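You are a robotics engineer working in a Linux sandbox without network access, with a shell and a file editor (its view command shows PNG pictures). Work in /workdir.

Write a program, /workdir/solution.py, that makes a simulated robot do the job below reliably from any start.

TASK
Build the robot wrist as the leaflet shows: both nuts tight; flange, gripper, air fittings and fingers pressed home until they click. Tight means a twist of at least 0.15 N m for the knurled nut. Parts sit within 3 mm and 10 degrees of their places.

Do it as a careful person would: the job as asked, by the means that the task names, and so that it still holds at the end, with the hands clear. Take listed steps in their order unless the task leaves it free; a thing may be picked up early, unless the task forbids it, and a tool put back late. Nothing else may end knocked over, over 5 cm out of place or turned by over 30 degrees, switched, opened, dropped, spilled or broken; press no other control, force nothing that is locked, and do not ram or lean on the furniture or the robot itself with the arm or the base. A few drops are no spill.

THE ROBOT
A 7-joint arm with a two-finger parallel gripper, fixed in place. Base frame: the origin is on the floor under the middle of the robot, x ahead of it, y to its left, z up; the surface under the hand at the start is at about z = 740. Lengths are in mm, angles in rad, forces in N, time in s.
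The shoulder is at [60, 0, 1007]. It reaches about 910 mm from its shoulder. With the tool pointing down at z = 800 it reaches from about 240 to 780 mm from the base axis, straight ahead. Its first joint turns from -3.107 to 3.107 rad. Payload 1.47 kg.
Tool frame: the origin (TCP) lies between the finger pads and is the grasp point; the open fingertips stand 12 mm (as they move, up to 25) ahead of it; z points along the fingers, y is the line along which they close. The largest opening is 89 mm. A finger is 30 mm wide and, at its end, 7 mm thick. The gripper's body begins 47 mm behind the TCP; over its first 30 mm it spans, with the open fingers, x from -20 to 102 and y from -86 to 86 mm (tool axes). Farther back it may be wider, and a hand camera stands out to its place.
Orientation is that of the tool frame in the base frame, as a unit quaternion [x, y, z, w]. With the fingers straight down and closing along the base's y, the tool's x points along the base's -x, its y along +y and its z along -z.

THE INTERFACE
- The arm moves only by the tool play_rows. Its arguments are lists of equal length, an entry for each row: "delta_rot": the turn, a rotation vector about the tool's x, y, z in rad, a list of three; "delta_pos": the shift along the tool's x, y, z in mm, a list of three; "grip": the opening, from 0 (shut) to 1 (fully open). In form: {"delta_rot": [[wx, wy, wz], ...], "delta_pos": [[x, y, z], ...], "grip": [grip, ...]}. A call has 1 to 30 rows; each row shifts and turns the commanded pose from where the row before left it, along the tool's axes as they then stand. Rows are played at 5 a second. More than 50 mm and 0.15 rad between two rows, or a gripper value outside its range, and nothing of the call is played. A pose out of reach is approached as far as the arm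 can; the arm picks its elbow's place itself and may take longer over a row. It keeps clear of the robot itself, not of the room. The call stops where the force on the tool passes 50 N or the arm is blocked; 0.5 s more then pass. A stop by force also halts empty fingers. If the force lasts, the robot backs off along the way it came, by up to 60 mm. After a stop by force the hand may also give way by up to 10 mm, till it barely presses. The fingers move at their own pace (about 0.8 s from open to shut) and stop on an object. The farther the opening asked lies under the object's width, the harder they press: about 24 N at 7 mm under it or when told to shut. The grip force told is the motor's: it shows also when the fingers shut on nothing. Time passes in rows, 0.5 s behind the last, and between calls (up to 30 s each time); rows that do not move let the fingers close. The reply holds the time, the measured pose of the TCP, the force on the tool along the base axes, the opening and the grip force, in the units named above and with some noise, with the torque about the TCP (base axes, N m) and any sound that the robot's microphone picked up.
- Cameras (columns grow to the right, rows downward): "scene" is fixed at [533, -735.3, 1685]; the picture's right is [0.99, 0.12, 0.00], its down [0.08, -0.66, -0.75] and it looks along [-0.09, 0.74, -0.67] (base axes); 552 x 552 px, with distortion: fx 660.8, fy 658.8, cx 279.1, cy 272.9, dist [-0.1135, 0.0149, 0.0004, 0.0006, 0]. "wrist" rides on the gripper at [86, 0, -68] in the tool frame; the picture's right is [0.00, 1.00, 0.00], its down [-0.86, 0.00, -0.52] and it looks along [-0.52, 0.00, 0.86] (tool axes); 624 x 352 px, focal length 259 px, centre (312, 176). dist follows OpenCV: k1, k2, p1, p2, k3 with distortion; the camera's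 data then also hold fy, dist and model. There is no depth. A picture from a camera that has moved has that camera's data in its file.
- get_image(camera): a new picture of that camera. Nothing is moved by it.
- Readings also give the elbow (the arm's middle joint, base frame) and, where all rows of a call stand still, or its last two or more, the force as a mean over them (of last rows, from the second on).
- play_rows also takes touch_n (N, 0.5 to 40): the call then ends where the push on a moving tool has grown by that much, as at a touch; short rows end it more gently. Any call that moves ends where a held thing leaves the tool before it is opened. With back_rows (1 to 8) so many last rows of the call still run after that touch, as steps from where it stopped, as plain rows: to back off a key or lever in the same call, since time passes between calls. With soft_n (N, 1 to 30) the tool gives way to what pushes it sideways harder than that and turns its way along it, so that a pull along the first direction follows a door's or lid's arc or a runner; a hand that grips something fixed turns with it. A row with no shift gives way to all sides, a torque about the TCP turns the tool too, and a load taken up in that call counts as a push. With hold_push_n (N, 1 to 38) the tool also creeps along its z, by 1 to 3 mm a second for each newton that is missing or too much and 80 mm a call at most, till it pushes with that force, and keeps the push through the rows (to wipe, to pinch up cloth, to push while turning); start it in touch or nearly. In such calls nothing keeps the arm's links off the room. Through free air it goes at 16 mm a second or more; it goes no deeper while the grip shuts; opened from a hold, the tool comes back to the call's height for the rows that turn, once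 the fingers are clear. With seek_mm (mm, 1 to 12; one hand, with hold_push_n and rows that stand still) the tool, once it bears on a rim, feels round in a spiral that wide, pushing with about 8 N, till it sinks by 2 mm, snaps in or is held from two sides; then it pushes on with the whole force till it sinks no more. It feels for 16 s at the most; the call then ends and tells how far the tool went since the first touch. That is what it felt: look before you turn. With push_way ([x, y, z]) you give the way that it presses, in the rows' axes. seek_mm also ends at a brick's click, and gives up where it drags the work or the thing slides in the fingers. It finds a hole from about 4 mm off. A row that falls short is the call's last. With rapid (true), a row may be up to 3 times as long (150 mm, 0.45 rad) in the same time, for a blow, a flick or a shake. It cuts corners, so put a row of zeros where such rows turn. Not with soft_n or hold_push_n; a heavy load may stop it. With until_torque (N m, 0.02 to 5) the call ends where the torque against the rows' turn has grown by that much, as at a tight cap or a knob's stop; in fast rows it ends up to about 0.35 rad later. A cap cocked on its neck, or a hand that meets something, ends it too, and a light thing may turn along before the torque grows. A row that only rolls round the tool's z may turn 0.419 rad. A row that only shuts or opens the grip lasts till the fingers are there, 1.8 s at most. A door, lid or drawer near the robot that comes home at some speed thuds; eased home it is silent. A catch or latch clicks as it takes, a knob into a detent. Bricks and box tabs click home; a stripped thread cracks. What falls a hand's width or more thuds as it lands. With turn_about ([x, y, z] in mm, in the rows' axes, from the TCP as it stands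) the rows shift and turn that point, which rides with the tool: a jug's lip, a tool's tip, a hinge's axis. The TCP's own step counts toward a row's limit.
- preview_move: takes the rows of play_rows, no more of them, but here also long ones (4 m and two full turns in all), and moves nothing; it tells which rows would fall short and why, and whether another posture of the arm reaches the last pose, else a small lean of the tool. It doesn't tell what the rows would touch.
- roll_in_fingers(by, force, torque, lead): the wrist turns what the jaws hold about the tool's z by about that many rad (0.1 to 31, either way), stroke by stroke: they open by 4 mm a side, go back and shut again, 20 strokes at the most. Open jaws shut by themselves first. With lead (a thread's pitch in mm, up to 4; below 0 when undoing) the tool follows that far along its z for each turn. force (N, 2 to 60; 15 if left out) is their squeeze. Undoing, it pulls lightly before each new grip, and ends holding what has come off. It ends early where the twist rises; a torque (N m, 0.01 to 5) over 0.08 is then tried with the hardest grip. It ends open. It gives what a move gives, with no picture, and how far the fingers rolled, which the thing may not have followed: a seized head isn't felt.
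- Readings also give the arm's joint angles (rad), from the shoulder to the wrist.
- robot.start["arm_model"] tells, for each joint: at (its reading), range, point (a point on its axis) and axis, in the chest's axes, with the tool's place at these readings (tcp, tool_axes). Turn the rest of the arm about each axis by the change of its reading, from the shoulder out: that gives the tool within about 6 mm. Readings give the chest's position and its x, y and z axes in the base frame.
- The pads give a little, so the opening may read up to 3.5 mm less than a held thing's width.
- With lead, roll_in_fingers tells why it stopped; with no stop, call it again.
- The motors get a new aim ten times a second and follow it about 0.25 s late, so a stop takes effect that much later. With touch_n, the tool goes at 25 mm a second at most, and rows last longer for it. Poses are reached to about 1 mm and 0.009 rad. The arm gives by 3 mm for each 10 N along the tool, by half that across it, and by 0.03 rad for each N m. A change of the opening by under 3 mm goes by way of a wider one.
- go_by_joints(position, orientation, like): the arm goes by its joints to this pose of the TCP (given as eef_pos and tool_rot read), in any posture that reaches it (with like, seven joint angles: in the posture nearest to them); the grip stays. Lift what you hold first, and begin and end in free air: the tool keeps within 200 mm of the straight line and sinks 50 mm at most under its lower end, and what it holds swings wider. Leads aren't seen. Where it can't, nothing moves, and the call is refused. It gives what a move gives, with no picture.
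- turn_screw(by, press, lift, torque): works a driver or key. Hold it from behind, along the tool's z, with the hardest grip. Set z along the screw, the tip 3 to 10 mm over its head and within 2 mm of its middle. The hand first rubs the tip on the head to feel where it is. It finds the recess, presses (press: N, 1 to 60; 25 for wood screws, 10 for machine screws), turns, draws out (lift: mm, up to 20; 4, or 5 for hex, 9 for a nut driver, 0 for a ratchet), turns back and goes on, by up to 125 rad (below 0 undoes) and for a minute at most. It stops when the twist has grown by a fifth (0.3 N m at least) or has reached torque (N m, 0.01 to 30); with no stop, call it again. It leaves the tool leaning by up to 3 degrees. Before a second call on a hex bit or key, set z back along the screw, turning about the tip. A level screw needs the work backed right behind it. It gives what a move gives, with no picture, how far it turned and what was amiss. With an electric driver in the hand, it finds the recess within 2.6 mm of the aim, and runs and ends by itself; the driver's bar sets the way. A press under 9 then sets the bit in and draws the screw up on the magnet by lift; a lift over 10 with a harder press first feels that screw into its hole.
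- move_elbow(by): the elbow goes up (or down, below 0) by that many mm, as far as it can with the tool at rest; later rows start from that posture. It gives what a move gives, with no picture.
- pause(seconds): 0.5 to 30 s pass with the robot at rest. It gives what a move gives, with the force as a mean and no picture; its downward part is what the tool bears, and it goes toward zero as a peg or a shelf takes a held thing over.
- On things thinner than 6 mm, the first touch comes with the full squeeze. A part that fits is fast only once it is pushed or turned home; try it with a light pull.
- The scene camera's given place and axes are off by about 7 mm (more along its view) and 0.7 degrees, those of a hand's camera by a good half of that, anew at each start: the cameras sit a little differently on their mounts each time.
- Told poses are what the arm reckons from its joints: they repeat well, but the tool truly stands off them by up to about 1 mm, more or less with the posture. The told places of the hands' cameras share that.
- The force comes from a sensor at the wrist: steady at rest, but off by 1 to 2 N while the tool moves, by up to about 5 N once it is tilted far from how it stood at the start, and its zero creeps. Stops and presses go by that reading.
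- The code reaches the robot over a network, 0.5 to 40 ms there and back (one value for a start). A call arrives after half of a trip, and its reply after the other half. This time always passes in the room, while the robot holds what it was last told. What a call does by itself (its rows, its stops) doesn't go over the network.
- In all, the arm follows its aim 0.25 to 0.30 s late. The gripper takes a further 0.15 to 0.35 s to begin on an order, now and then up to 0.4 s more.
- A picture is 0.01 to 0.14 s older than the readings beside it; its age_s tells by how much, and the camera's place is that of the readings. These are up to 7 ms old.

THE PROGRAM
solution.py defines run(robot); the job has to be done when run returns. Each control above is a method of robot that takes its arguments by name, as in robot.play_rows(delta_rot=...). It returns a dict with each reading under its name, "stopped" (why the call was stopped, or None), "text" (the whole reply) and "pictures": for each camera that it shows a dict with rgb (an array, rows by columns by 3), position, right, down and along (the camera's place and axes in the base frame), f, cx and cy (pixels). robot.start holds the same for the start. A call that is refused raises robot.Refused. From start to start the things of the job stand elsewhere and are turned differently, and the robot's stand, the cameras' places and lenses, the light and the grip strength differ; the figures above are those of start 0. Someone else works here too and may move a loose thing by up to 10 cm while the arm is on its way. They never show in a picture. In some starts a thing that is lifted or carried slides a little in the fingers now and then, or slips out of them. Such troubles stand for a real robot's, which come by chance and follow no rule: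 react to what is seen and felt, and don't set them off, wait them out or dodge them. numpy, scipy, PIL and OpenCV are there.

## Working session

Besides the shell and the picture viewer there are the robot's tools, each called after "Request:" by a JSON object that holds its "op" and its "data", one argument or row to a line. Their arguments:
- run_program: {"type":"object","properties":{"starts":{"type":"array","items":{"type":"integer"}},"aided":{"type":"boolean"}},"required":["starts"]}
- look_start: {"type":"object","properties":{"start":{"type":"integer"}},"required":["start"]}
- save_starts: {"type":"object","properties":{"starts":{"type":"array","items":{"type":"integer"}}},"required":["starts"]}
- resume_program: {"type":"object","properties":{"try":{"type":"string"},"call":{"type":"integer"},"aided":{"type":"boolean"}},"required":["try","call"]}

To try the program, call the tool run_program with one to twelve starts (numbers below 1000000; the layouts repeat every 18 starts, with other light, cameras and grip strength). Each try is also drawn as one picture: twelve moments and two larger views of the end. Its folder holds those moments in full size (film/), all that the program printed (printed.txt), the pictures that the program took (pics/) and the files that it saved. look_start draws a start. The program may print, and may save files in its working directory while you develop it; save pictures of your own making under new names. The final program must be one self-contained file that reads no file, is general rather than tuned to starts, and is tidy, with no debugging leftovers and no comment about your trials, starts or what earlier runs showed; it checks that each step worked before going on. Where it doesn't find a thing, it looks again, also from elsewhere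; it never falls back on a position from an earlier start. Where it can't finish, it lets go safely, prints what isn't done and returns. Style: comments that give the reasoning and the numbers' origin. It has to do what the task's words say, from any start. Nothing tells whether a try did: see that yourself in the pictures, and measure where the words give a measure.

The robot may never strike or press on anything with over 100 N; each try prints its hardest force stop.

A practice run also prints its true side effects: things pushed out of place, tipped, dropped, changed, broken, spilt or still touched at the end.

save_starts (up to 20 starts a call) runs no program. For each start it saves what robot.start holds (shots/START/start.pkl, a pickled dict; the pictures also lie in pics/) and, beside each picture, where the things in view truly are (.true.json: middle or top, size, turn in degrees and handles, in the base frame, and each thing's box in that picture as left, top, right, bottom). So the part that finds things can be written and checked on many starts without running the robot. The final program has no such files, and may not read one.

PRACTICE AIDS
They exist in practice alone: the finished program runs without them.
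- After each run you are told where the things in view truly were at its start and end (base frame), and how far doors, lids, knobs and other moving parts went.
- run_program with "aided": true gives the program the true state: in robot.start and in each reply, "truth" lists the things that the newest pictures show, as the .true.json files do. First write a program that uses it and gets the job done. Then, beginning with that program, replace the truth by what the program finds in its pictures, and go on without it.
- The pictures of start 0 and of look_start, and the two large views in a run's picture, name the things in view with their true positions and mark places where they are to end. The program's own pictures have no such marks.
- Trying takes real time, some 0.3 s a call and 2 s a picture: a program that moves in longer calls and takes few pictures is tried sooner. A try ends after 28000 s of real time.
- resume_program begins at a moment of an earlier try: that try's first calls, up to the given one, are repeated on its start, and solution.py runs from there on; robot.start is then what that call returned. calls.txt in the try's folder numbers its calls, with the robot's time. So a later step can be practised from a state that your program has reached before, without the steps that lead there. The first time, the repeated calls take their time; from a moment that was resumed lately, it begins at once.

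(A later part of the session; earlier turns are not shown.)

```bash
cd /workdir && cat src/50_survey.py src/60_plan.py
```

```text
# ------------------------------------------------------------------- surveying the table

CELL = 2.0    # mm to a cell of the chart
BORDER = 30   # the scene camera's errors move the table's outline by up to this much
# The way in which a colour differs from the table's, in the plane of log(R/G), log(B/G).
HUES = {"grey": 45, "red": -3, "orange": -36, "yellow": -68, "blue": 115, "green": -150}


@dataclass
class Table:
    front: np.ndarray  # the middle of its front edge: x leads across it, y along it
    depth: float
    length: float


def find_table(picture):
    """The rectangle round the green in the scene camera's picture."""
    r, g, b = cv2.split(np.log(cv2.GaussianBlur(np.float32(picture["rgb"]), (0, 0), 1) + 12))
    green = (g - (r + b) / 2 > 0.06) & (g > np.maximum(r, b)) & (g > 4)
    green = cv2.morphologyEx(green.astype(np.uint8), cv2.MORPH_OPEN, np.ones((7, 7)))
    if green.mean() < 0.03:
        raise Trouble("the table is not in sight")
    _, labels, stats, _ = cv2.connectedComponentsWithStats(green)
    areas = stats[1:, cv2.CC_STAT_AREA]
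    pixels = np.argwhere(np.isin(labels, 1 + np.flatnonzero(areas > 0.1 * areas.max())))[:, ::-1]
    lens = np.array([[picture["f"], 0, picture["cx"]],
                     [0, picture.get("fy", picture["f"]), picture["cy"]], [0, 0, 1]])
    xy = cv2.undistortPoints(cv2.convexHull(np.float32(pixels)), lens,
                             np.array(picture.get("dist", [0] * 5), float))[:, 0]
    rays = np.c_[xy, np.ones(len(xy))] @ [picture["right"], picture["down"], picture["along"]]
    eye = np.array(picture["position"])
    points = eye + rays * (TABLE - eye[2]) / rays[:, 2:]
    middle, sides, angle = cv2.minAreaRect(np.float32(points[:, :2]))
    T = pose(*middle, TABLE, angle * DEG + (np.pi / 2 if sides[0] > sides[1] else 0))
    if apply(inv(T), SHOULDER)[0] > 0:
        T = T @ pose(yaw=np.pi)
    return Table(T @ pose(-min(sides) / 2), min(sides), max(sides))


def off_table(view):
    """How each pixel's two hue values and brightness differ from the bare table's near it.

    The table is a pale but very even green. The second result marks where it is
    overexposed to white, like bare metal. None if there is too little table.
    """
    rgb = cv2.GaussianBlur(view.rgb.astype(np.float32), (0, 0), 0.7)
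    r, g, b = cv2.split(np.log(rgb + 12))
    greenness, clipped, least = g - (r + b) / 2, rgb[..., 1] > 251, rgb.min(2)
    greenish = (greenness > 0.06) & (g > 4.3) & ~clipped
    if greenish.mean() < 0.003:
        return None
    # The table's green clips first; what it would have been follows from red and blue.
    pale = clipped & (rgb[..., 1] > np.maximum(rgb[..., 0], rgb[..., 2]) + 2)
    g = np.where(pale, np.maximum(g, (r + b) / 2 + np.median(greenness[greenish])), g)
    tones = cv2.merge([np.float32(tone) for tone in (r - g, b - g, (r + g + b) / 3)])
    tones -= np.median(tones[greenish], 0)
    bare = (np.abs(tones) < [0.05, 0.05, 0.35]).all(2)

    def near(image, mask, blur=15):
        blurred = [cv2.GaussianBlur(np.float32(i), (0, 0), blur) for i in (image * mask, mask)]
        return (blurred[0] + 0.02 * np.median(image[mask])) / (blurred[1] + 0.02)

    glare = (least > 243) & (near(least, bare | (least > 243), 35) > 241)
    return cv2.merge([tone - near(tone, mask)
                      for tone, mask in zip(cv2.split(tones), (bare, bare, bare | glare))]), glare


def crop(image, corner, size):
    """A square cut from the image, filled up with zeros beyond its border."""
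    return cv2.warpAffine(image, np.c_[np.eye(2), -corner], (size, size), flags=cv2.INTER_NEAREST)


@dataclass
class Layer:
    """One picture laid onto the table's surface."""
    eye: np.ndarray
    tones: np.ndarray   # against the bare table's
    filled: np.ndarray  # 0 for bare table, 1 for a thing
    open: np.ndarray    # 1 where the picture tells something that is not yet explained

    def evidence(self, colour):
        """For each cell: 1 for that colour, 0 for another or none, -1 for bare table."""
        a, b, light = cv2.split(self.tones)
        size, dark = np.hypot(a, b), np.clip((-0.45 - light) / 0.4, 0, 1)
        if colour in ("any", "black"):
            match = dark * (size < 0.25) if colour == "black" else 1.0
        else:
            off = np.abs(wrap(np.arctan2(b, a) - HUES[colour] * DEG)) / DEG
            match = ((size < 0.25) * (1 - 0.5 * dark) if colour == "grey"
                     else np.clip((28 - off) / 16, 0, 1) * (size > 0.1))
        return np.float32((self.filled * match - (1 - self.filled)) * self.open)


class Chart:
    """Pictures from several places, laid onto the table's surface.

    In each layer a thing shows as the shadow that it would cast from the camera. It
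    stands where these shadows overlap, and their lengths tell its height.
    """

    def __init__(self, views, table):
        self.axes = table.front @ pose(-BORDER, -table.length / 2 - BORDER)
        self.size = tuple(int((side + 2 * BORDER) / CELL) for side in (table.depth, table.length))
        floor = self.place(np.dstack(np.meshgrid(*map(np.arange, self.size))))
        self.layers, votes = [], np.zeros(floor.shape[:2])
        inner = votes.copy()  # where glare can only be the table's
        inset = int(2.5 * BORDER / CELL)
        inner[inset:-inset, inset:-inset] = 1
        for view in views:
            tones, glare = off_table(view) or (None, None)
            if tones is None:
                continue
            pixels = np.clip(view.project(floor), -10, 1000)
            tones = sample(tones, pixels, cv2.INTER_LINEAR)
            seen = sample(view.cover(), pixels, cv2.INTER_NEAREST) == 0
            glare = sample(np.uint8(glare), pixels, cv2.INTER_NEAREST) > 0
            # Bare metal differs from the table by 0.15 in hue. Where it mirrors the table
            # it is only darker, by some 0.25; soft shade reaches 0.1.
            hue, shade = np.hypot(tones[..., 0], tones[..., 1]), np.abs(tones[..., 2]) - 0.07
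            filled = np.minimum(1, np.hypot(hue / 0.09, np.maximum(0, shade) / 0.18))
            votes += seen * np.where(glare, inner, np.sign(0.4 - filled))
            self.layers.append(Layer(view.camera[:3, 3], tones, filled, np.uint8(seen & ~glare)))
        bare = cv2.morphologyEx(np.uint8(votes > 0), cv2.MORPH_OPEN, np.ones((9, 9)))
        if not bare.any():
            raise Trouble("the table is not in sight")
        top = cv2.fillConvexPoly(0 * bare, cv2.convexHull(cv2.findNonZero(bare)), 1)
        self.top = cv2.erode(top, np.ones((7, 7)))
        for layer in self.layers:
            layer.open &= self.top

    def cell(self, points):
        return apply(inv(self.axes), points)[..., :2] / CELL

    def place(self, cells):
        return self.axes[:3, 3] + np.asarray(cells, float) * CELL @ self.axes[:3, :2].T

    def lifted(self, layer, image, height):
        """An image of the layer as it would be had it been laid onto a plane so high."""
        scale = 1 - height / (layer.eye[2] - TABLE)
        lift = np.c_[scale * np.eye(2), (1 - scale) * self.cell(layer.eye)]
        return cv2.warpAffine(np.float32(image), lift, self.size)

    def taken(self, height=7.0):
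        """Cells at that height that all pictures show filled by something not yet explained."""
        total, count, least = 0, 0, 1
        for layer in self.layers:
            filled = self.lifted(layer, layer.filled, height)
            seen = self.lifted(layer, layer.open, height) > 0.5
            total, count = total + filled * seen, count + seen
            least = np.minimum(least, filled + 1 - seen)
        return np.uint8((total > 0.5 * count) & (least > 0.2))

    def shadow(self, layer, solids, corner, size):
        eye, mask = layer.eye, np.zeros(size[::-1], np.uint8)
        for solid in solids:
            cast = eye + (solid - eye) * (TABLE - eye[2]) / np.minimum(solid[:, 2:] - eye[2], -30)
            hull = cv2.convexHull(np.float32(self.cell(cast) - corner))
            cv2.fillConvexPoly(mask, np.int32(np.round(hull * 16)), 1, shift=4)
        return mask

    def account_for(self, solids, margin):
        """Takes what the solids hide out of the chart, and their shade within the margin."""
        solids = [np.vstack([solid, solid * [1, 1, 0] + [0, 0, TABLE]]) for solid in solids]
        ring = cv2.getStructuringElement(cv2.MORPH_ELLIPSE, (2 * int(margin / CELL) + 1,) * 2)
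        for layer in self.layers:
            layer.open &= 1 - cv2.dilate(self.shadow(layer, solids, 0, self.size), ring)

    def find_flat(self, colour, height, outline, yaws, around=None):
        """Where a large level face of that colour lies, with bare table around it if given.

        Gives the pose on the table, and the share of the face that the pictures bear out.
        """
        total = sum(self.lifted(layer, layer.evidence(colour), height) for layer in self.layers)
        count = sum(self.lifted(layer, layer.open, height) for layer in self.layers)
        evidence = total / np.maximum(count, 1)
        half = int(np.linalg.norm(outline if around is None else around, axis=1).max() / CELL) + 1
        best = (-np.inf, None)
        for yaw in yaws:
            template = np.zeros((2 * half + 1,) * 2, np.float32)
            for polygon, value in ((around, -1), (outline, 1)):
                if polygon is not None:
                    corners = polygon @ pose(yaw=yaw)[:2, :2].T / CELL + half
                    cv2.fillConvexPoly(template, np.int32(np.round(corners * 16)), value, shift=4)
            gains = cv2.filter2D(evidence, -1, template, borderType=cv2.BORDER_CONSTANT)
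            _, gain, _, at = cv2.minMaxLoc(gains / np.abs(template).sum())
            if gain > best[0]:
                best = (gain, self.axes @ pose(at[0] * CELL, at[1] * CELL, 0, yaw))
        return best[1], best[0]

    def find_large(self, name):
        """The frame, the holder or a plate, by the top of its first solid; None if it isn't there."""
        kind = KINDS[name]
        face = np.split(kind.solids[0], 2)[1]
        T, share = self.find_flat(kind.colour, kind.rests + face[0, 2], face[:, :2],
                                  np.arange(0, 180, 3) * DEG)
        log("   large", name, T, share)
        return Thing(name, T @ pose(z=kind.rests)) if share > 0.3 else None

    def find_leaflet(self):
        """The leaflet, by its foot: a long straight edge with bare table before it."""
        T, share = self.find_flat("any", 0, slab(40, 420, x=20), np.arange(-60, 60, 1.5) * DEG,
                                  around=slab(44, 430, x=2))
        log("   leaflet", T, share)
        return Thing("leaflet", T) if share > 0.5 else None

    def match(self, name, stance, spot, radius):
        """Where near the spot such a thing explains the pictures best.

        Gives the evidence that it covers, how sure that is (0 to 1), and the thing. It is
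        sure where three pictures or more show its shape filled and bare table round it.
        """
        kind = KINDS[name]
        points = apply(stance, np.vstack(kind.solids))
        size = np.linalg.norm(points[:, :2], axis=1).max()
        slack, half = int(radius / CELL) + 1, int((size + 1.3 * points[:, 2].max()) / CELL) + 2
        middle = np.round(self.cell(spot))
        corner, span = middle - half - slack, 2 * (half + slack) + 1
        layers = [Layer(layer.eye, *(crop(i, corner, span) for i in (layer.tones, layer.filled, layer.open)))
                  for layer in self.layers]
        layers = [(layer, layer.evidence(kind.colour)) for layer in layers if layer.open.any()]
        repeats = kind.turns if stance[2, 2] > 0.99 else 1
        count = int(2 * np.pi * size / 5 / repeats) if repeats else 1
        best = (-np.inf, None)
        for yaw in np.arange(count) * 2 * np.pi / count / max(repeats, 1):
            thing = Thing(name, pose(*self.place(middle), yaw) @ stance)
            solids, gains = thing.solids(), np.zeros((2 * slack + 1,) * 2, np.float32)
            for layer, evidence in layers:
                mask = self.shadow(layer, solids, middle - half, (2 * half + 1,) * 2)
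                gains += cv2.matchTemplate(evidence, np.float32(mask), cv2.TM_CCORR)
            _, gain, _, at = cv2.minMaxLoc(gains)
            if gain > best[0]:
                best = (gain, Thing(name, pose(*self.place(middle + at - slack), yaw) @ stance))
        gain, thing = best
        area, whole, ring, clear = 0, [1], 1, 0
        for layer, _ in layers:
            mask = self.shadow(layer, thing.solids(), corner, (span, span))
            seen = (mask & layer.open).sum()
            if seen:
                around = cv2.dilate(mask, np.ones((11, 11))) > cv2.dilate(mask, np.ones((5, 5)))
                area, ring = area + seen, ring + around.sum()
                clear += ((1 - layer.filled) * layer.open)[around].sum()
                whole.append(mask.sum())
        return gain, gain / max(area, 2.5 * np.median(whole)) * (0.4 + 0.6 * clear / ring), thing

    def find_small(self, names, refuted):
        """Explains what is left on the table by the named things, the thickest patch first.

        Gives the things that it found, and the best guesses at the patches left over.
        What a close look has refuted before comes last.
        """
        trials, guesses = [], []
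        for patch in range(len(names) + 20):
            depth = cv2.distanceTransform(self.taken(), cv2.DIST_L2, 5) * CELL
            _, thickness, _, cell = cv2.minMaxLoc(depth)
            if thickness < 3:
                break
            spot, matches = self.place(cell), []
            for name in sorted(set(names)):
                size = np.abs(np.vstack(KINDS[name].solids)[:, :2]).max()
                if 0.5 * thickness < size < 6 * thickness:
                    matches.append(self.match(name, pose(), spot, 8 + 0.8 * size))
            matches = [(gain * share, share, thing) for gain, share, thing in matches if share > 0.18]
            if matches:
                most, surety, thing = max(matches, key=lambda m: m[0])
                for worth, share, t in matches:
                    doubts = sum(old.name == t.name and apart(old.pose, t.pose) < 12 for old in refuted)
                    trials.append((share * worth / most / (1 + 1.5 * doubts), patch, t))
                if surety > 0.4:
                    guesses.append((patch, thing))
                self.account_for(thing.solids(), 12 if thickness > 20 else 6)
            self.account_for([prism(disc(thickness, *spot[:2]), TABLE, TABLE + 7)], 4)
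        names, found = list(names), {}
        for score, patch, thing in sorted(trials, key=lambda t: -t[0]):
            if thing.name in names and patch not in found and score > 0.1:
                thing.share = score  # dev
                found[patch] = thing
                names.remove(thing.name)
        return list(found.values()), [thing for patch, thing in guesses if patch not in found]


# ---------------------------------------------------------------------- choosing a grip

def skin(solids):
    """Points on the solids' upper edges and sides: the hand comes from above."""
    points = [np.zeros((0, 3))]
    for solid in solids:
        low, high = np.split(solid, 2)
        levels = np.arange(1, 0, -20 / max(20, np.linalg.norm(high[0] - low[0])))
        points += [along_loop(low + (high - low) * k, 5)[:, :3] for k in levels]
    return np.vstack(points)


def clearance(tool, openings, points):
    """The hand's least distance to the points and to the table, at each of the openings.

    The hand is a set of boxes that are open toward the arm: x from, x to, y from, y to
    (on both sides) and their front end. Sizes are the task's and those seen in pictures.
    """
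    boxes = [(-20, 20, 0, 70, -47), (62, 104, 0, 24, -47), (-42, 42, 0, 45, -77),
             (20, 70, 0, 10, -80)]
    lowest = np.inf
    for opening in openings:
        tip, gap = tip_length(opening), opening / 2
        boxes += [(-15, 15, gap, gap + 7.5, tip), (-15, 15, gap, gap + 10, tip - 7),
                  (-15, 15, gap, gap + 13, tip - 17), (-16, 16, gap, gap + 20, tip - 30),
                  (-20, 20, gap, 60 + 0.6 * gap, tip - 50)]
        lowest = min(lowest, apply(tool, [(-15, 0, tip), (15, 0, tip), (104, 0, -47)])[:, 2].min())
    p = apply(inv(tool), points)
    x, y, z = p[(np.hypot(p[:, 0], p[:, 1]) < 150) & (p[:, 2] < 60)].T[..., None]
    x0, x1, y0, y1, z1 = np.array(boxes).T
    out = np.array([np.maximum(x0 - x, x - x1), np.maximum(y0 - abs(y), abs(y) - y1), z - z1])
    distance = np.linalg.norm(np.maximum(out, 0), axis=0) + np.minimum(out.max(0), 0)
    return distance.min(initial=50) if lowest > TABLE + 1.5 else -1.0


def grip_on(thing, yaw, lean):
    """The tool's pose in a part's axes.

    A leaning finger dips with one corner, so the part is then taken nearer to that corner.
    """
    kind, raised = thing.kind, thing.pose[2, 3] - TABLE
    toward_corner = np.clip(lean / (30 * DEG), -1, 1) * 9 if raised < 2 else 0.0
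    dip = (15 - abs(toward_corner)) * abs(np.sin(lean))
    tips = max(kind.tips, 2 + dip - raised)
    return pointing_down(0, 0, tips, yaw, lean) @ pose(toward_corner, 0, -tip_length(kind.width))


def awkwardness(tool, headroom, openings, points):
    """The cost of working in this pose and up to headroom over it; infinite if it can't be."""
    if abs(roll_of(tool)) > ROLL_LIMIT or min(spare_reach(shifted(tool, z=h))
                                              for h in (0, headroom)) < 3:
        return np.inf
    room = clearance(tool, openings, points)
    if room < 0.5:
        return np.inf
    return 40 / (1 + min(room, 20)) + 0.3 * roll_of(tool) ** 2


GAPE = 16.0    # how much wider than a part the fingers come down around it
LET_GO = 4.0   # and how much they open to leave it


def best_landing(kind, grip, seat, points):
    """The cheapest of the tool poses that bring a held part to its seat, with its cost."""
    count = kind.turns or 24
    tools = [seat @ pose(yaw=2 * np.pi * k / count) @ grip for k in range(count)]
    costs = [awkwardness(tool, kind.lead + 6, (kind.width, kind.width + LET_GO), points)
             for tool in tools]
    return min(costs), tools[int(np.argmin(costs))]


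def best_grip(thing, points, seat=None, seat_points=None, most_lean=40 * DEG):
    """The grip that leaves most room where the thing stands and, if given, at its seat.

    The hand leans only as far as the arm's reach makes it. None if there is no such grip.
    """
    kind = thing.kind
    yaws = kind.flats or np.arange(24) * np.pi / 12 + bearing_of(thing.pose) - yaw_of(thing.pose)
    best = (np.inf, None)
    for size in np.arange(0, most_lean + 1e-6, 4 * DEG):
        if best[0] < size / DEG:
            break
        for lean in {size, -size}:
            round_cost = None
            for yaw in yaws:
                grip = grip_on(thing, yaw, lean)
                cost = size / DEG + awkwardness(thing.pose @ grip, 30,
                                                (kind.width, kind.width + GAPE), points)
                if seat is not None and cost < best[0]:
                    if kind.turns or round_cost is None:
                        round_cost = best_landing(kind, grip, seat, seat_points)[0]
                    cost += round_cost
                if cost < best[0]:
                    best = (cost, grip)
    return best[1]
```

```bash
cd /workdir && cat src/70_job.py dev_tail.py
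```

```text
# ----------------------------------------------------------------------------- the job

CAMERA = np.array([86.0, 0.0, -68.0])  # in the tool's axes, from the task
ATTEMPTS = 5
TOUCH = 4.0     # N; the force reading is off by up to 2 N while the tool moves
SEATED = 1.6    # mm over its seat; a part that is stuck at the mouth stands 5 or more over it
THREAD = 6.0    # a nut slides down its rod to this far over its seat; the pitch is 1 mm
TIGHT = 0.25    # N m: the task's 0.15, and a margin for the sensor


class Job:
    def __init__(self, robot):
        self.arm = Arm(robot)
        self.mount = np.zeros(6)
        self.table = self.frame = self.holder = self.rest = self.leaflet = None
        self.views, self.sweeps = [], 0  # the last survey's pictures; surveys begun
        self.charted = False             # whether what is known of the table can be trusted
        self.on_holder = dict(ON_HOLDER)
        self.loose, self.strays = [], []  # parts still to be fitted; what else is in the way
        self.refuted = []                # what a close look did not find
        self.built = []                  # fitted parts, posed in the frame's axes
        self.twist = 0.0                 # how far the play of its keys has let the flange turn
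        self.held = self.grip = None     # the part in the hand, and the tool in its axes

    # -- what is where

    def look(self):
        picture = self.arm.robot.get_image(camera="wrist")["pictures"]["wrist"]
        return View(picture, self.arm, self.mount)

    def stack(self):
        return [Thing(part.name, self.frame.pose @ part.pose) for part in self.built]

    def obstacles(self, but=None):
        things = [self.frame, self.holder, self.rest, self.leaflet] + self.stack() + self.loose + self.strays
        return skin(solids_of(thing for thing in things if thing is not but))

    def in_hand(self):
        return self.held and Thing(self.held.name, self.arm.tool @ inv(self.grip))

    # -- getting about

    def aloft(self, tool):
        """The pose raised till hand and load pass 18 mm over the wrist as it stands."""
        top = max([TABLE + ROD_TOP] + [solid[:, 2].max() for solid in solids_of(self.stack())])
        points = [(-15, 0, 25), (15, 0, 25), (104, 0, -47)]
        if self.held:
            points += list(apply(inv(self.grip), np.vstack(self.held.kind.solids)))
        return within_reach(shifted(tool, z=max(0, top + 18 - apply(tool, points)[:, 2].min())))

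    def drawn_in(self, tool):
        """The pose drawn in so far that the hand can swing and roll before the leaflet."""
        points = skin(solids_of([self.leaflet]))
        high = points[points[:, 2] > tool[2, 3] - 60]
        limit = np.hypot(*(high[:, :2] - SHOULDER[:2]).T).min(initial=2000) - 110
        excess, b = max(0, np.hypot(*(tool[:2, 3] - SHOULDER[:2])) - limit), bearing_of(tool)
        return shifted(tool, -excess * np.cos(b), -excess * np.sin(b))

    def rise(self):
        aim, up = self.arm.aim, self.aloft(self.arm.aim)
        self.arm.move(within_reach(shifted(aim, z=min(50, up[2, 3] - aim[2, 3]))), up, self.drawn_in(up))

    def travel(self, tool):
        """Up, over and down to the pose."""
        over = self.aloft(tool)
        self.rise()
        self.arm.swing(self.drawn_in(over))
        self.arm.move(over, within_reach(shifted(tool, z=min(40, over[2, 3] - tool[2, 3]))), tool)

    def freed(self, tool):
        """The pose, raised till the open hand has room there."""
        points = self.obstacles()
        while clearance(within_reach(tool), [OPEN], points) < 12 and tool[2, 3] < 1050:
            tool = shifted(tool, z=10)
        return within_reach(tool)

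    def vantage(self, thing, like):
        """A pose, turned like the given one, with the camera almost straight over a thing."""
        lean = np.arcsin(like[2, 0])
        points = np.vstack(thing.solids())
        tool = like.copy()
        tool[2, 3] = points[:, 2].max() + 38 + 15 * abs(np.sin(lean))
        eye = apply(tool, CAMERA)
        # Straight down is at the picture's upper edge, so the camera stands a little beyond.
        out = pose(yaw=yaw_of(like))[:2, 0]
        beyond = 14 + np.ptp(points[:, :2] @ out) / 2 - (eye[2] - points[:, 2].max()) * np.sin(lean)
        tool[:2, 3] += points[:, :2].mean(0) + out * beyond - eye[:2]
        return self.freed(tool)

    # -- the survey

    def sweep(self):
        """Pictures along the table, by turns of its front and of its back, anew each time.

        From 330 mm up the camera sees 450 mm across the table and 800 along it.
        """
        arm, front = self.arm, self.table.front
        arm.grip = 0
        self.rise()
        places = np.linspace(-1, 1, 11) * (self.table.length / 2 - 180) + (0, 40, -40)[self.sweeps % 3]
        if apply(inv(front), arm.aim[:3, 3])[1] > 0:
            places = places[::-1]
        self.sweeps += 1
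        views = []
        for k, y in enumerate(places, self.sweeps):
            x, lean = ((270, 42), (180, 31))[k % 2]
            tool = pointing_down(0, 0, 0, yaw_of(front), lean * DEG)
            tool[:3, 3] = apply(front, [x, y, 330]) - apply(tool, CAMERA)
            arm.swing(self.aloft(tool))
            arm.move(arm.aim)
            views.append(self.look())
        return views

    def calibrate(self, views):
        chart = Chart(views, self.table)
        self.find_leaflet(chart)
        frame = chart.find_large("frame")
        if not frame:
            raise Trouble("the wrist frame is not in sight")
        close = []
        for roll in np.radians([135, 45, -45, -135]):
            self.travel(self.freed(pointing_down(*frame.pose[:2, 3], TABLE + ROD_TOP + 45,
                                                 bearing_of(frame.pose) - roll)))
            close.append(self.look())
        mount, share = calibrate(close, views, frame.pose)
        log("mount", mount[:3], mount[3:] / DEG, share)
        if share < 0.55:
            raise Trouble("the pictures of the wrist frame don't agree")
        self.mount = mount

    def find_leaflet(self, chart):
        self.leaflet = chart.find_leaflet() or self.leaflet
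        if self.leaflet:
            chart.account_for(self.leaflet.solids(), 16)
        elif self.sweeps < 3:
            raise Trouble("the leaflet, which the hand must miss, is not in sight")

    def find_base(self, chart, name, load):
        """The frame or the holder, with the load on it taken out of the chart."""
        thing = chart.find_large(name)
        if thing:
            thing.pose, share = settle(self.views, thing.kind, thing.pose, load)
            log("   settled", thing.pose, share)
        if not thing or share < 0.4:
            raise Trouble(f"the {name} is not in sight")
        chart.account_for(thing.solids() + [apply(thing.pose, s) for s in solids_of(load)], 12)
        return thing

    def find_plates(self, chart, names):
        """The plates lie side by side on a rest, 81 mm apart, unless one has been moved."""
        plates = [plate for plate in map(chart.find_large, names) if plate]
        if len(plates) == 2 and abs(apart(plates[0].pose, plates[1].pose) - 81) < 8:
            a, b = (plate.pose[:2, 3] for plate in plates)
            self.rest = Thing("plate rest", pose(*(a + b) / 2, TABLE, np.arctan2(*(a - b)[::-1]) + np.pi / 2))
        for plate in plates:
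            if self.rest and apart(plate.pose, self.rest.pose) > 70:
                plate.pose[2, 3] = TABLE
        chart.account_for(solids_of(plates + [self.rest]), 12)
        return plates

    def survey(self):
        """Finds everything on the table anew."""
        if not self.table:
            self.table = find_table(self.arm.robot.get_image(camera="scene")["pictures"]["scene"])
        self.views = self.sweep()
        if not self.mount.any():
            self.calibrate(self.views)
        self.take_stock()

    def take_stock(self):
        chart = Chart(self.views, self.table)
        self.find_leaflet(chart)
        self.frame = self.find_base(chart, "frame", self.built)
        waiting = [Thing(*item) for item in self.on_holder.items()]
        self.holder = self.find_base(chart, "holder", waiting)
        names = [step[0] for step in STEPS[len(self.built):] if step[0] not in self.on_holder]
        plates = self.find_plates(chart, [name for name in PLATES if name in names])
        small, self.strays = chart.find_small([name for name in names if name not in PLATES], self.refuted)
        self.loose = plates + small + [Thing(t.name, self.holder.pose @ t.pose) for t in waiting]
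        self.charted = True
        log_stock(self, chart)

    # -- picking

    def inspect(self, thing, like):
        """Finds the thing's exact pose in a close picture."""
        kind = thing.kind
        self.arm.grip = OPEN
        self.travel(self.vantage(thing, like))
        view = self.look()
        # The survey tells how the long things lie; a key's turn shows only from near.
        known = thing.name in PLATES or thing.name in self.on_holder or not kind.turns
        swing = 8 * DEG if known else np.pi / 4 if thing.name == "stepper motor" else np.pi / 2
        found, share = locate(view, kind, thing.pose, 9, swing)
        log("   seen", inv(thing.pose) @ found, share)
        show(view, kind, found)
        if share < 0.5:
            self.refuted.append(thing)
            raise Trouble("it is not where it was")
        thing.pose = face_plug(self.views + [view], found) if thing.name == "stepper motor" else found

    def pick(self, thing, seat):
        arm, kind = self.arm, thing.kind
        points = self.obstacles(but=thing)
        grip = best_grip(thing, points, seat, points)
        like = thing.pose @ (grip_on(thing, 0, 0) if grip is None else grip)
        # Looked at with the hand turned as for the grip, the camera's errors are the same
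        # here and at the seat, and cancel.
        for _ in range(2):
            self.inspect(thing, like)
            grip = best_grip(thing, points, seat, points)
            if grip is None:
                raise Trouble("there is no room to grip it")
            tool, looked = thing.pose @ grip, like
            like = tool
            if np.linalg.norm(rotvec_of(inv(looked) @ tool)) < 35 * DEG:
                break
        log("   grip: lean", np.arcsin(tool[2, 0]) / DEG, "roll", roll_of(tool) / DEG, "room", clearance(tool, (kind.width, kind.width + GAPE), points))
        self.come_down(tool, kind, kind.width + GAPE)
        arm.fingers(0)
        log("   gripped", arm.opening, arm.reply["grasp_force"], arm.force, inv(tool) @ arm.tool)
        if not self.fits_grip(kind):
            raise Trouble(f"the fingers shut to {arm.opening} mm")
        # The pads have centred the part, and turned its flats parallel to themselves.
        part = inv(arm.tool) @ thing.pose
        if kind.flats:
            part = part @ pose(yaw=wrap(yaw_of(inv(part)), np.pi))
        part[1, 3] = 0
        self.held, self.grip = thing, inv(part)
        self.loose.remove(thing)
        self.on_holder.pop(thing.name, None)

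    def come_down(self, tool, kind, opening):
        """Brings the open fingers down around a part."""
        arm = self.arm
        arm.grip = opening
        above = shifted(tool, z=kind.height - kind.tips + 8)
        level = arm.aim[2, 3] - above[2, 3]
        arm.move(within_reach(shifted(above, z=max(0, level))), above)
        if arm.feel(TOUCH, (tool, 3)):
            raise Trouble("the fingers met something on their way down")

    def fits_grip(self, kind):
        """Whether the fingers hold something of the part's width; the pads give by 3.5 mm."""
        return max(0.6, kind.width - 3.5) < self.arm.opening < kind.width + 2

    def check_hold(self, view):
        """Measures how far the part has slid down in the fingers, and allows for it."""
        kind, part = self.held.kind, self.in_hand().pose
        if not self.fits_grip(kind):
            raise Trouble("it has slipped out of the fingers")
        cover, results = view.cover(fingers=False), []
        for start in np.arange(0, kind.height - kind.tips, 2.0):
            x, share = fit([view], [cover], kind, lambda x: part @ pose(z=x[0] - start), [1.0])
            results.append((share - 0.05 * (abs(start - x[0]) > 1.5), start - x[0]))
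        share, slide = max(results)
        log("   in hand", slide, share, self.arm.opening, np.array(results).T.round(2).tolist())
        show(view, kind, part @ pose(z=-slide))
        if share > 0.3 and abs(slide) > 1:
            self.grip = pose(z=slide) @ self.grip

    # -- fitting

    def refind_frame(self, view):
        """The frame stands loose, so it is measured anew before each part goes in."""
        hidden, things = solids_of([self.in_hand()]), [self.frame] + self.stack()
        found, share = locate(view, as_one(view, things), self.frame.pose, 0, hidden=hidden)
        if share < 0.5:
            found, share = locate(view, as_one(view, things), self.frame.pose, 10, 6 * DEG, hidden)
        log("   frame", inv(self.frame.pose) @ found, share)
        log_frame(self, view, found, hidden)
        if share < 0.4:
            raise Trouble("the wrist frame is not where it was")
        self.frame.pose = found

    def put(self, place):
        arm, kind = self.arm, self.held.kind
        cost, tool = best_landing(kind, self.grip, self.frame.pose @ place, self.obstacles())
        log("   landing", cost, roll_of(tool) / DEG, clearance(tool, (kind.width, kind.width + LET_GO), self.obstacles()))
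        goal = inv(self.frame.pose) @ tool @ inv(self.grip)
        # The hand stops short, so that the camera sees the seat past what it holds.
        aside = pose(yaw=yaw_of(tool))[:2, :2] @ [-45, 65 if self.held.name in PLATES else 0]
        self.travel(self.aloft(shifted(tool, *aside)))
        view = self.look()
        self.check_hold(view)
        self.refind_frame(view)
        lift = THREAD if self.held.name == "knurled nut" else 0
        self.insert(shifted(self.frame.pose @ goal, z=lift), kind.lead - lift)
        arm.fingers(kind.width + LET_GO)
        self.built.append(Thing(self.held.name, place))
        self.held = None

    def lower(self, seat, lead):
        """Lowers the part till it touches, slowly at the mouth and at the seat.

        Returns how high over its seat it has stopped.
        """
        tool = seat @ self.grip
        now = self.arm.aim[2, 3] - tool[2, 3]
        legs = [(lead + 3, 5), (lead - 3, 1), (3, 4), (-3, 1)]
        self.arm.feel(TOUCH, *[(shifted(tool, z=z), step) for z, step in legs if z < now])
        if not self.fits_grip(self.held.kind):
            raise Trouble("it has slipped out of the fingers")
        log("   touch", (inv(self.frame.pose) @ self.in_hand().pose)[:3, 3] - (inv(self.frame.pose) @ seat)[:3, 3], self.arm.force)
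        return self.in_hand().pose[2, 3] - seat[2, 3]

    def push(self, force, **options):
        down = -self.arm.aim[2, :3]
        self.arm.play([self.arm.aim] * 5, hold_push_n=force, push_way=down.tolist(), **options)
        log("   push", force, options, (inv(self.frame.pose) @ self.in_hand().pose)[:3, 3], self.arm.force, extra(self.arm.reply))

    def insert(self, seat, lead):
        """Feels the held part into its seat."""
        arm, kind = self.arm, self.held.kind
        latched = arm.latched
        # If it won't go in, it is tried again turned by what moves its key by 0.5 or 1 mm.
        for shift in (0, 0.5, -0.5, 1, -1) if kind.turns else (0, 0, 0):
            aim = seat @ pose(yaw=shift / kind.key)
            over = shifted(aim @ self.grip, z=lead + 3)
            if arm.aim[2, 3] < over[2, 3]:
                arm.move(shifted(arm.aim, z=over[2, 3] - arm.aim[2, 3]), over, step=10)
            else:
                arm.move(within_reach(shifted(over, z=arm.aim[2, 3] - over[2, 3])),
                         shifted(over, z=min(15, arm.aim[2, 3] - over[2, 3])))
            height = self.lower(aim, lead)
            while height > SEATED:
                self.push(8, seek_mm=3)
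                part = self.in_hand().pose
                if part[2, 3] - seat[2, 3] > height - 1.5:
                    break
                height = part[2, 3] - seat[2, 3]
                if height > SEATED:
                    height = self.lower(shifted(part, z=-height), min(lead, height))
            if height > SEATED:
                self.check_hold(self.look())
                height = self.in_hand().pose[2, 3] - seat[2, 3]
            if height < SEATED + 1 or kind.clicks and arm.latched > latched:
                break
        else:
            raise Trouble(f"it stops {height:.0f} mm over its seat")
        # Much more than 16 N would push the part up between the pads.
        for force in (10, 16):
            if arm.latched < latched + kind.clicks:
                self.push(force)

    def tighten(self):
        """Screws the last nut down till the twist rises, and once more to be sure of it."""
        arm, nut = self.arm, self.stack()[-1]
        kind = nut.kind
        if tilt_of(arm.aim) > 2 * DEG or apart(arm.aim, nut.pose) > 2:
            nut.pose = shifted(nut.pose, z=THREAD)
            grip = pointing_down(0, 0, kind.tips + tip_length(kind.width), 0)
            _, tool = best_landing(kind, grip, nut.pose, self.obstacles())
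            self.travel(self.aloft(tool))
            self.come_down(tool, kind, kind.width + 8)
        axis = arm.aim[:2, 3].copy()
        for _ in range(8):
            stopped = arm.call("roll_in_fingers", by=31, force=15, torque=TIGHT, lead=1.0)
            arm.grip = arm.opening
            height = arm.tool[2, 3] - tip_length(kind.width) - kind.tips - self.stack()[-1].pose[2, 3]
            log("   roll", arm.reply["t"], arm.tool[:2, 3] - axis, height, arm.opening, extra(arm.reply))
            if stopped and "torque asked" in stopped and arm.reply["fingers rolled"] < 1:
                return
            arm.move(pointing_down(*axis, arm.aim[2, 3], yaw_of(arm.aim)))
        raise Trouble("it doesn't come tight")

    def check_fitted(self):
        """Sees from above that the last part has stayed in its seat."""
        arm, part = self.arm, self.stack()[-1]
        arm.move(self.aloft(arm.aim))
        arm.grip = OPEN
        arm.move(self.aloft(self.vantage(part, arm.aim)))
        view = self.look()
        self.refind_frame(view)
        part = self.stack()[-1]
        found, share = locate(view, part.kind, part.pose, 2, 8 * DEG)
        log("   fitted", inv(part.pose) @ found, share, "latched", arm.latched)
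        show(view, part.kind, found)
        if part.name in ("tool flange", "gripper body") and share > 0.5:
            self.twist += yaw_of(inv(part.pose) @ found)
            self.built[-1].pose = self.built[-1].pose @ pose(yaw=yaw_of(inv(part.pose) @ found))

    # -- one step after the other

    def let_go(self):
        """Puts what the hand still holds back where it came from, and opens the fingers."""
        arm, thing = self.arm, self.held
        if thing and self.fits_grip(thing.kind):
            self.travel(shifted(thing.pose @ self.grip, z=25))
            self.lower(thing.pose, 8)
        self.held = None
        arm.fingers(arm.opening + 8)

    def add(self, name, x, y, z):
        if not self.charted:
            self.survey()
        thing = next((thing for thing in self.loose if thing.name == name), None)
        if not thing:
            raise Trouble("it is not in sight")
        place = pose(yaw=self.twist) @ pose(x, y, z)
        self.pick(thing, self.frame.pose @ place)
        self.put(place)

    def persist(self, name, action, *arguments):
        """Does something; if that goes wrong, lets go, looks round and tries again."""
        for attempts_left in reversed(range(ATTEMPTS)):
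            try:
                return action(*arguments)
            except Trouble as why:
                print(f"{name}: {why}")
                log("TROUBLE", name, why)
                self.charted = False
                self.let_go()
                if not attempts_left:
                    raise

    def step(self, name, *place):
        self.persist(name, self.add, name, *place)
        if name == "knurled nut":
            self.persist(name, self.tighten)
        self.persist(name, self.check_fitted)



# ===== development tail =====
import pickle as _pk, os as _os, time as _time, traceback as _tb, copy as _copy
np.set_printoptions(precision=2,suppress=True,linewidth=200)
def _fmt(a):
    if isinstance(a,np.ndarray) and a.shape==(4,4):
        return '<%.2f %.2f %.2f | %.1f %.1f %.1f>'%(*a[:3,3],*(rotvec_of(a)/DEG))
    if isinstance(a,(float,np.floating)): return '%.2f'%a
    return str(a)
_LOG=['log.txt']
def log(*a): print(*[_fmt(x) for x in a],file=open(_LOG[0],'a'))
_STD={'stopped','text','t','eef_pos','tool_rot','force','ft_torque','opening','grasp_force','joint angles','elbow','chest position','chest axes','truth','pictures',"joints allow a turn about the tool's z of",'mean force'}
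def extra(r): return {k:(v[:70] if isinstance(v,str) else v) for k,v in r.items() if k not in _STD or (k=='stopped' and v) if not k.startswith('stopped in')}
_shown=[]
def show(view,kind,T):
    uv=view.project(apply(T,view.edges(kind,T)[:,:3])); c=(uv.min(0)+uv.max(0))/2; r=np.ptp(uv,axis=0).max()/2+14; s=80/r
    im=cv2.warpAffine(view.rgb[:,:,::-1],np.array([[s,0,80-s*c[0]],[0,s,80-s*c[1]]]),(160,160),flags=cv2.INTER_CUBIC)
    im=(255*(im/255.)**.7).astype(np.uint8)
    for q in ((uv-c)*s+80)[::2]: cv2.circle(im,(int(q[0]*16),int(q[1]*16)),10,(255,0,255),-1,cv2.LINE_AA,4)
    cv2.putText(im,str(_R[0].n if _R else ''),(2,12),0,.4,(0,255,255))
    _shown.append(im); ims=_shown+[im*0]*(-len(_shown)%12)
    cv2.imwrite('shown.png',np.vstack([np.hstack(ims[i:i+12]) for i in range(0,len(ims),12)]))
def log_frame(job,view,found,hidden):
    f=Thing('frame',found); st=[Thing(p.name,found@p.pose) for p in job.built]
    a,sa=locate(view,f.kind,found,0,hidden=hidden+solids_of(st)); out=['      base only',inv(found)@a,sa]
    if st:
        k=as_one(view,[f]+st); k.rims=k.rims[k.rims[:,2]>max(29,k.rims[:,2].max()-35)]
        if len(k.rims):
            a,sa=locate(view,k,found,0,hidden=hidden); out+=['top only',inv(found)@a,sa]
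    log(*out)
def log_stock(job,chart,name=None):
    im=np.dstack([60*chart.top+150*chart.taken()]*3).astype(np.uint8); im[(chart.top>0)&~np.any([l.open for l in chart.layers],0)]=(80,0,0)
    for f in job.loose+job.strays+[job.frame,job.holder,job.rest,job.leaflet]:
        if not f: continue
        for s in f.solids()[:2]: cv2.polylines(im,[chart.cell(s[:len(s)//2]).round().astype(np.int32)],1,(255,0,255) if f in job.strays else (0,0,255))
        cv2.putText(im,'%s%.0f'%(f.name.split()[0][:2]+f.name.split()[-1][0],getattr(f,'share',0)*100),tuple(chart.cell(f.pose[:3,3]).astype(int)+[4,-4]),0,.33,(0,255,0))
    job.chart_im=im
    if _R: cv2.imwrite('chart%d.png'%job.sweeps,im)
    miss=[s[0] for s in STEPS[len(job.built):]]
    for t in job.loose: miss.remove(t.name)
    job.miss=miss
    log('STOCK missing',miss,'strays',[t.name for t in job.strays],'least %.2f'%min([getattr(t,'share',1) for t in job.loose]+[1]),'cpu %.0f'%_time.process_time())
_R=[]
class _Robot:
    def __init__(s,robot,n=0): s.r=robot; s.n=n; s.Refused=robot.Refused; s.start=robot.start; s.last_truth=[]; _R[:]=[s]
    def __getattr__(s,name):
        def f(**k):
            s.n+=1; d=getattr(s.r,name)(**k)
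            if 'truth' in d: s.last_truth=d['truth']
            if d.get('heard'): log('      [heard %d]'%s.n,d['heard'])
            if d.get('stopped') and 'touch_n' not in k and 'hold_push_n' not in k and name!='roll_in_fingers': log('      [stopped %d]'%s.n,d['stopped'])
            return d
        return f
def _save(job,k):
    th=lambda t: (t.name,t.pose)
    d={a:(('T',th(b)) if isinstance(b,Thing) else ('L',[th(t) for t in b]) if a in('loose','strays','built','refuted') else ('B',vars(b)) if isinstance(b,Table) else ('V',b)) for a,b in vars(job).items() if a not in('arm','views','chart_im')}
    _pk.dump(dict(n=job.arm.robot.n,k=k,job=d,arm={a:b for a,b in vars(job.arm).items() if a not in('robot','reply')},reply={a:b for a,b in job.arm.reply.items() if a!='pictures'}),open('state%02d.pkl'%k,'wb'))
def _load(robot,path):
    s=_pk.load(open(path,'rb')); r=_Robot(robot,s['n']); r.start=s['reply']; job=Job(r)
    for a,(t,b) in s['job'].items(): setattr(job,a,Thing(*b) if t=='T' else [Thing(*x) for x in b] if t=='L' else Table(**b) if t=='B' else b)
    vars(job.arm).update(s['arm'])
    return job,s['k']
def _truth(job,name):
    out=[]
    for t in job.arm.robot.last_truth:
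        p=apply(inv(job.frame.pose),t['centre'])
        if t['name']==name and np.hypot(*p[:2])<80: out.append(p.round(1).tolist()+[round(wrap(t['yaw']-yaw_of(job.frame.pose)/DEG,360)),t['tilt']])
    return out
def run(robot):
    job,k0=_load(robot,RESUME) if RESUME else (Job(_Robot(robot)),0)
    try:
        if LAST<0: job.survey(); _save(job,0); return
        for k in range(k0,min(len(STEPS),LAST+1)):
            _save(job,k); log('STEP',k,STEPS[k][0],'call',job.arm.robot.n,'t',job.arm.reply['t'])
            job.step(*STEPS[k])
            if job.arm.robot.last_truth: log('   truth',_truth(job,STEPS[k][0]))
        _save(job,k+1); log('END latched',job.arm.latched,'t',job.arm.reply['t'])
    except Exception:
        log('FAILED',_tb.format_exc())
```

```bash
cd /workdir && ls runs runs/019_start9 start0 start0/pics pics | head -120; cat sw.py tsurvey.py
```

```text
pics:

runs:
002_start0
004_start0
005_start0
006_start0
007_start0
008_start0
009_start0
010_start0
011_start0
012_start0
013_start0
014_start0
015_start0
016_start0
016_start1
016_start2
016_start3
016_start4
016_start5
016_start6
016_start7
016_start8
017_start0
017_start10
017_start11
017_start12
017_start13
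017_start14
017_start15
017_start16
017_start17
017_start9
018_start0
018_start14
018_start16
018_start9
019_start0
019_start14
019_start16
019_start9

runs/019_start9:
calls.txt
chart1.png
chart2.png
chart3.png
chart4.png
film
film.png
log.txt
pics
printed.txt
shown.png
solution.py
state00.pkl
state01.pkl
state02.pkl
state03.pkl
state04.pkl
state05.pkl
state06.pkl
state07.pkl
state08.pkl
state09.pkl
state10.pkl
state11.pkl
state12.pkl
state13.pkl
state14.pkl
state15.pkl
state16.pkl
state17.pkl
state18.pkl
state19.pkl

start0:
pics

start0/pics:
000_scene.json
000_scene.png
000_wrist.json
000_wrist.png
import glob,json,pickle,cv2,numpy as np,types
def load_src(upto='99'):
    ns={}
    exec('\n'.join(open(f).read() for f in sorted(glob.glob('/workdir/src/*.py')) if f.split('/')[-1][:2]<=upto),ns)
    return ns
def view_of(ns,png,opening=0,mount=np.zeros(6)):
    j=json.load(open(png[:-4]+'.json')); j['rgb']=cv2.imread(png)[:,:,::-1].copy()
    C=np.eye(4); C[:3,:3]=np.array([j['right'],j['down'],j['along']]).T; C[:3,3]=j['position']
    M=np.eye(4); a=np.arcsin(.5176); M[:3,:3]=np.array([[0,1,0],[-np.cos(a),0,-np.sin(a)],[-np.sin(a),0,np.cos(a)]]).T; M[:3,3]=[86,0,-68]
    return ns['View'](j,types.SimpleNamespace(tool=C@np.linalg.inv(M),opening=opening),mount)
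def sweep(ns,n):
    d=f'runs/016_start{n}' if 0<n<9 else f'runs/017_start{n}'
    return [view_of(ns,f) for f in sorted(glob.glob(d+'/pics/*_wrist.png'))[1:10]]
def truth(n):
    out={}
    L=[]
    for m in (n,n+18):
        for f in glob.glob(f'shots/{m}/pics/*.true.json'): L+=json.load(open(f))['things']
    for f in glob.glob(f'runs/017_start{n}/sweep.pkl'):
        for v in pickle.load(open(f,'rb'))['views']: L+=v['truth']
    for t in L: out[t['name'],round(t['centre'][0]),round(t['centre'][1])]=t
    return list(out.values())
import sys,time,os
from sw import *
ns={}; exec('\n'.join(open(f).read() for f in sorted(glob.glob('/workdir/src/*.py'))+['dev_tail.py']),ns); globals().update(ns)
ns['_LOG'][0]='tmp/ts.log'; open('tmp/ts.log','w')
ims=[]
for d in sys.argv[1:]:
    n=int(d.split('start')[1].strip('/'))
    st=pickle.load(open(sorted(glob.glob(d+'/state*.pkl'))[-1],'rb'))
    job=Job(types.SimpleNamespace(start=st['reply'])); job.mount=st['job']['mount'][1]; job.table=Table(**st['job']['table'][1]); job.sweeps=1
    job.views=[view_of(ns,f,0,job.mount) for f in sorted(glob.glob(d+'/pics/*_wrist.png'))[1:12]]
    t0=time.time(); job.take_stock(); dt=time.time()-t0
    T=truth(n%18); out=[]
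    for f in job.loose:
        e=[np.hypot(*(f.pose[:2,3]-t['centre'][:2])) for t in T if t['name']==f.name]
        if e and min(e)>6.5 and f.name not in('air fitting','gripper finger'): out.append('%s off %.0f'%(f.name,min(e)))
    print(n,'%.0fs'%dt,'miss',job.miss,out,'strays',[s.name for s in job.strays],'least %.2f'%min(getattr(t,'share',1) for t in job.loose))
    ims.append(cv2.resize(job.chart_im,(380,630)))
ims+=[ims[0]*0]*(-len(ims)%5 if len(ims)>5 else 0); cv2.imwrite('tmp/a.png',np.vstack([np.hstack(ims[i:i+5]) for i in range(0,min(len(ims),10),5)]))
```

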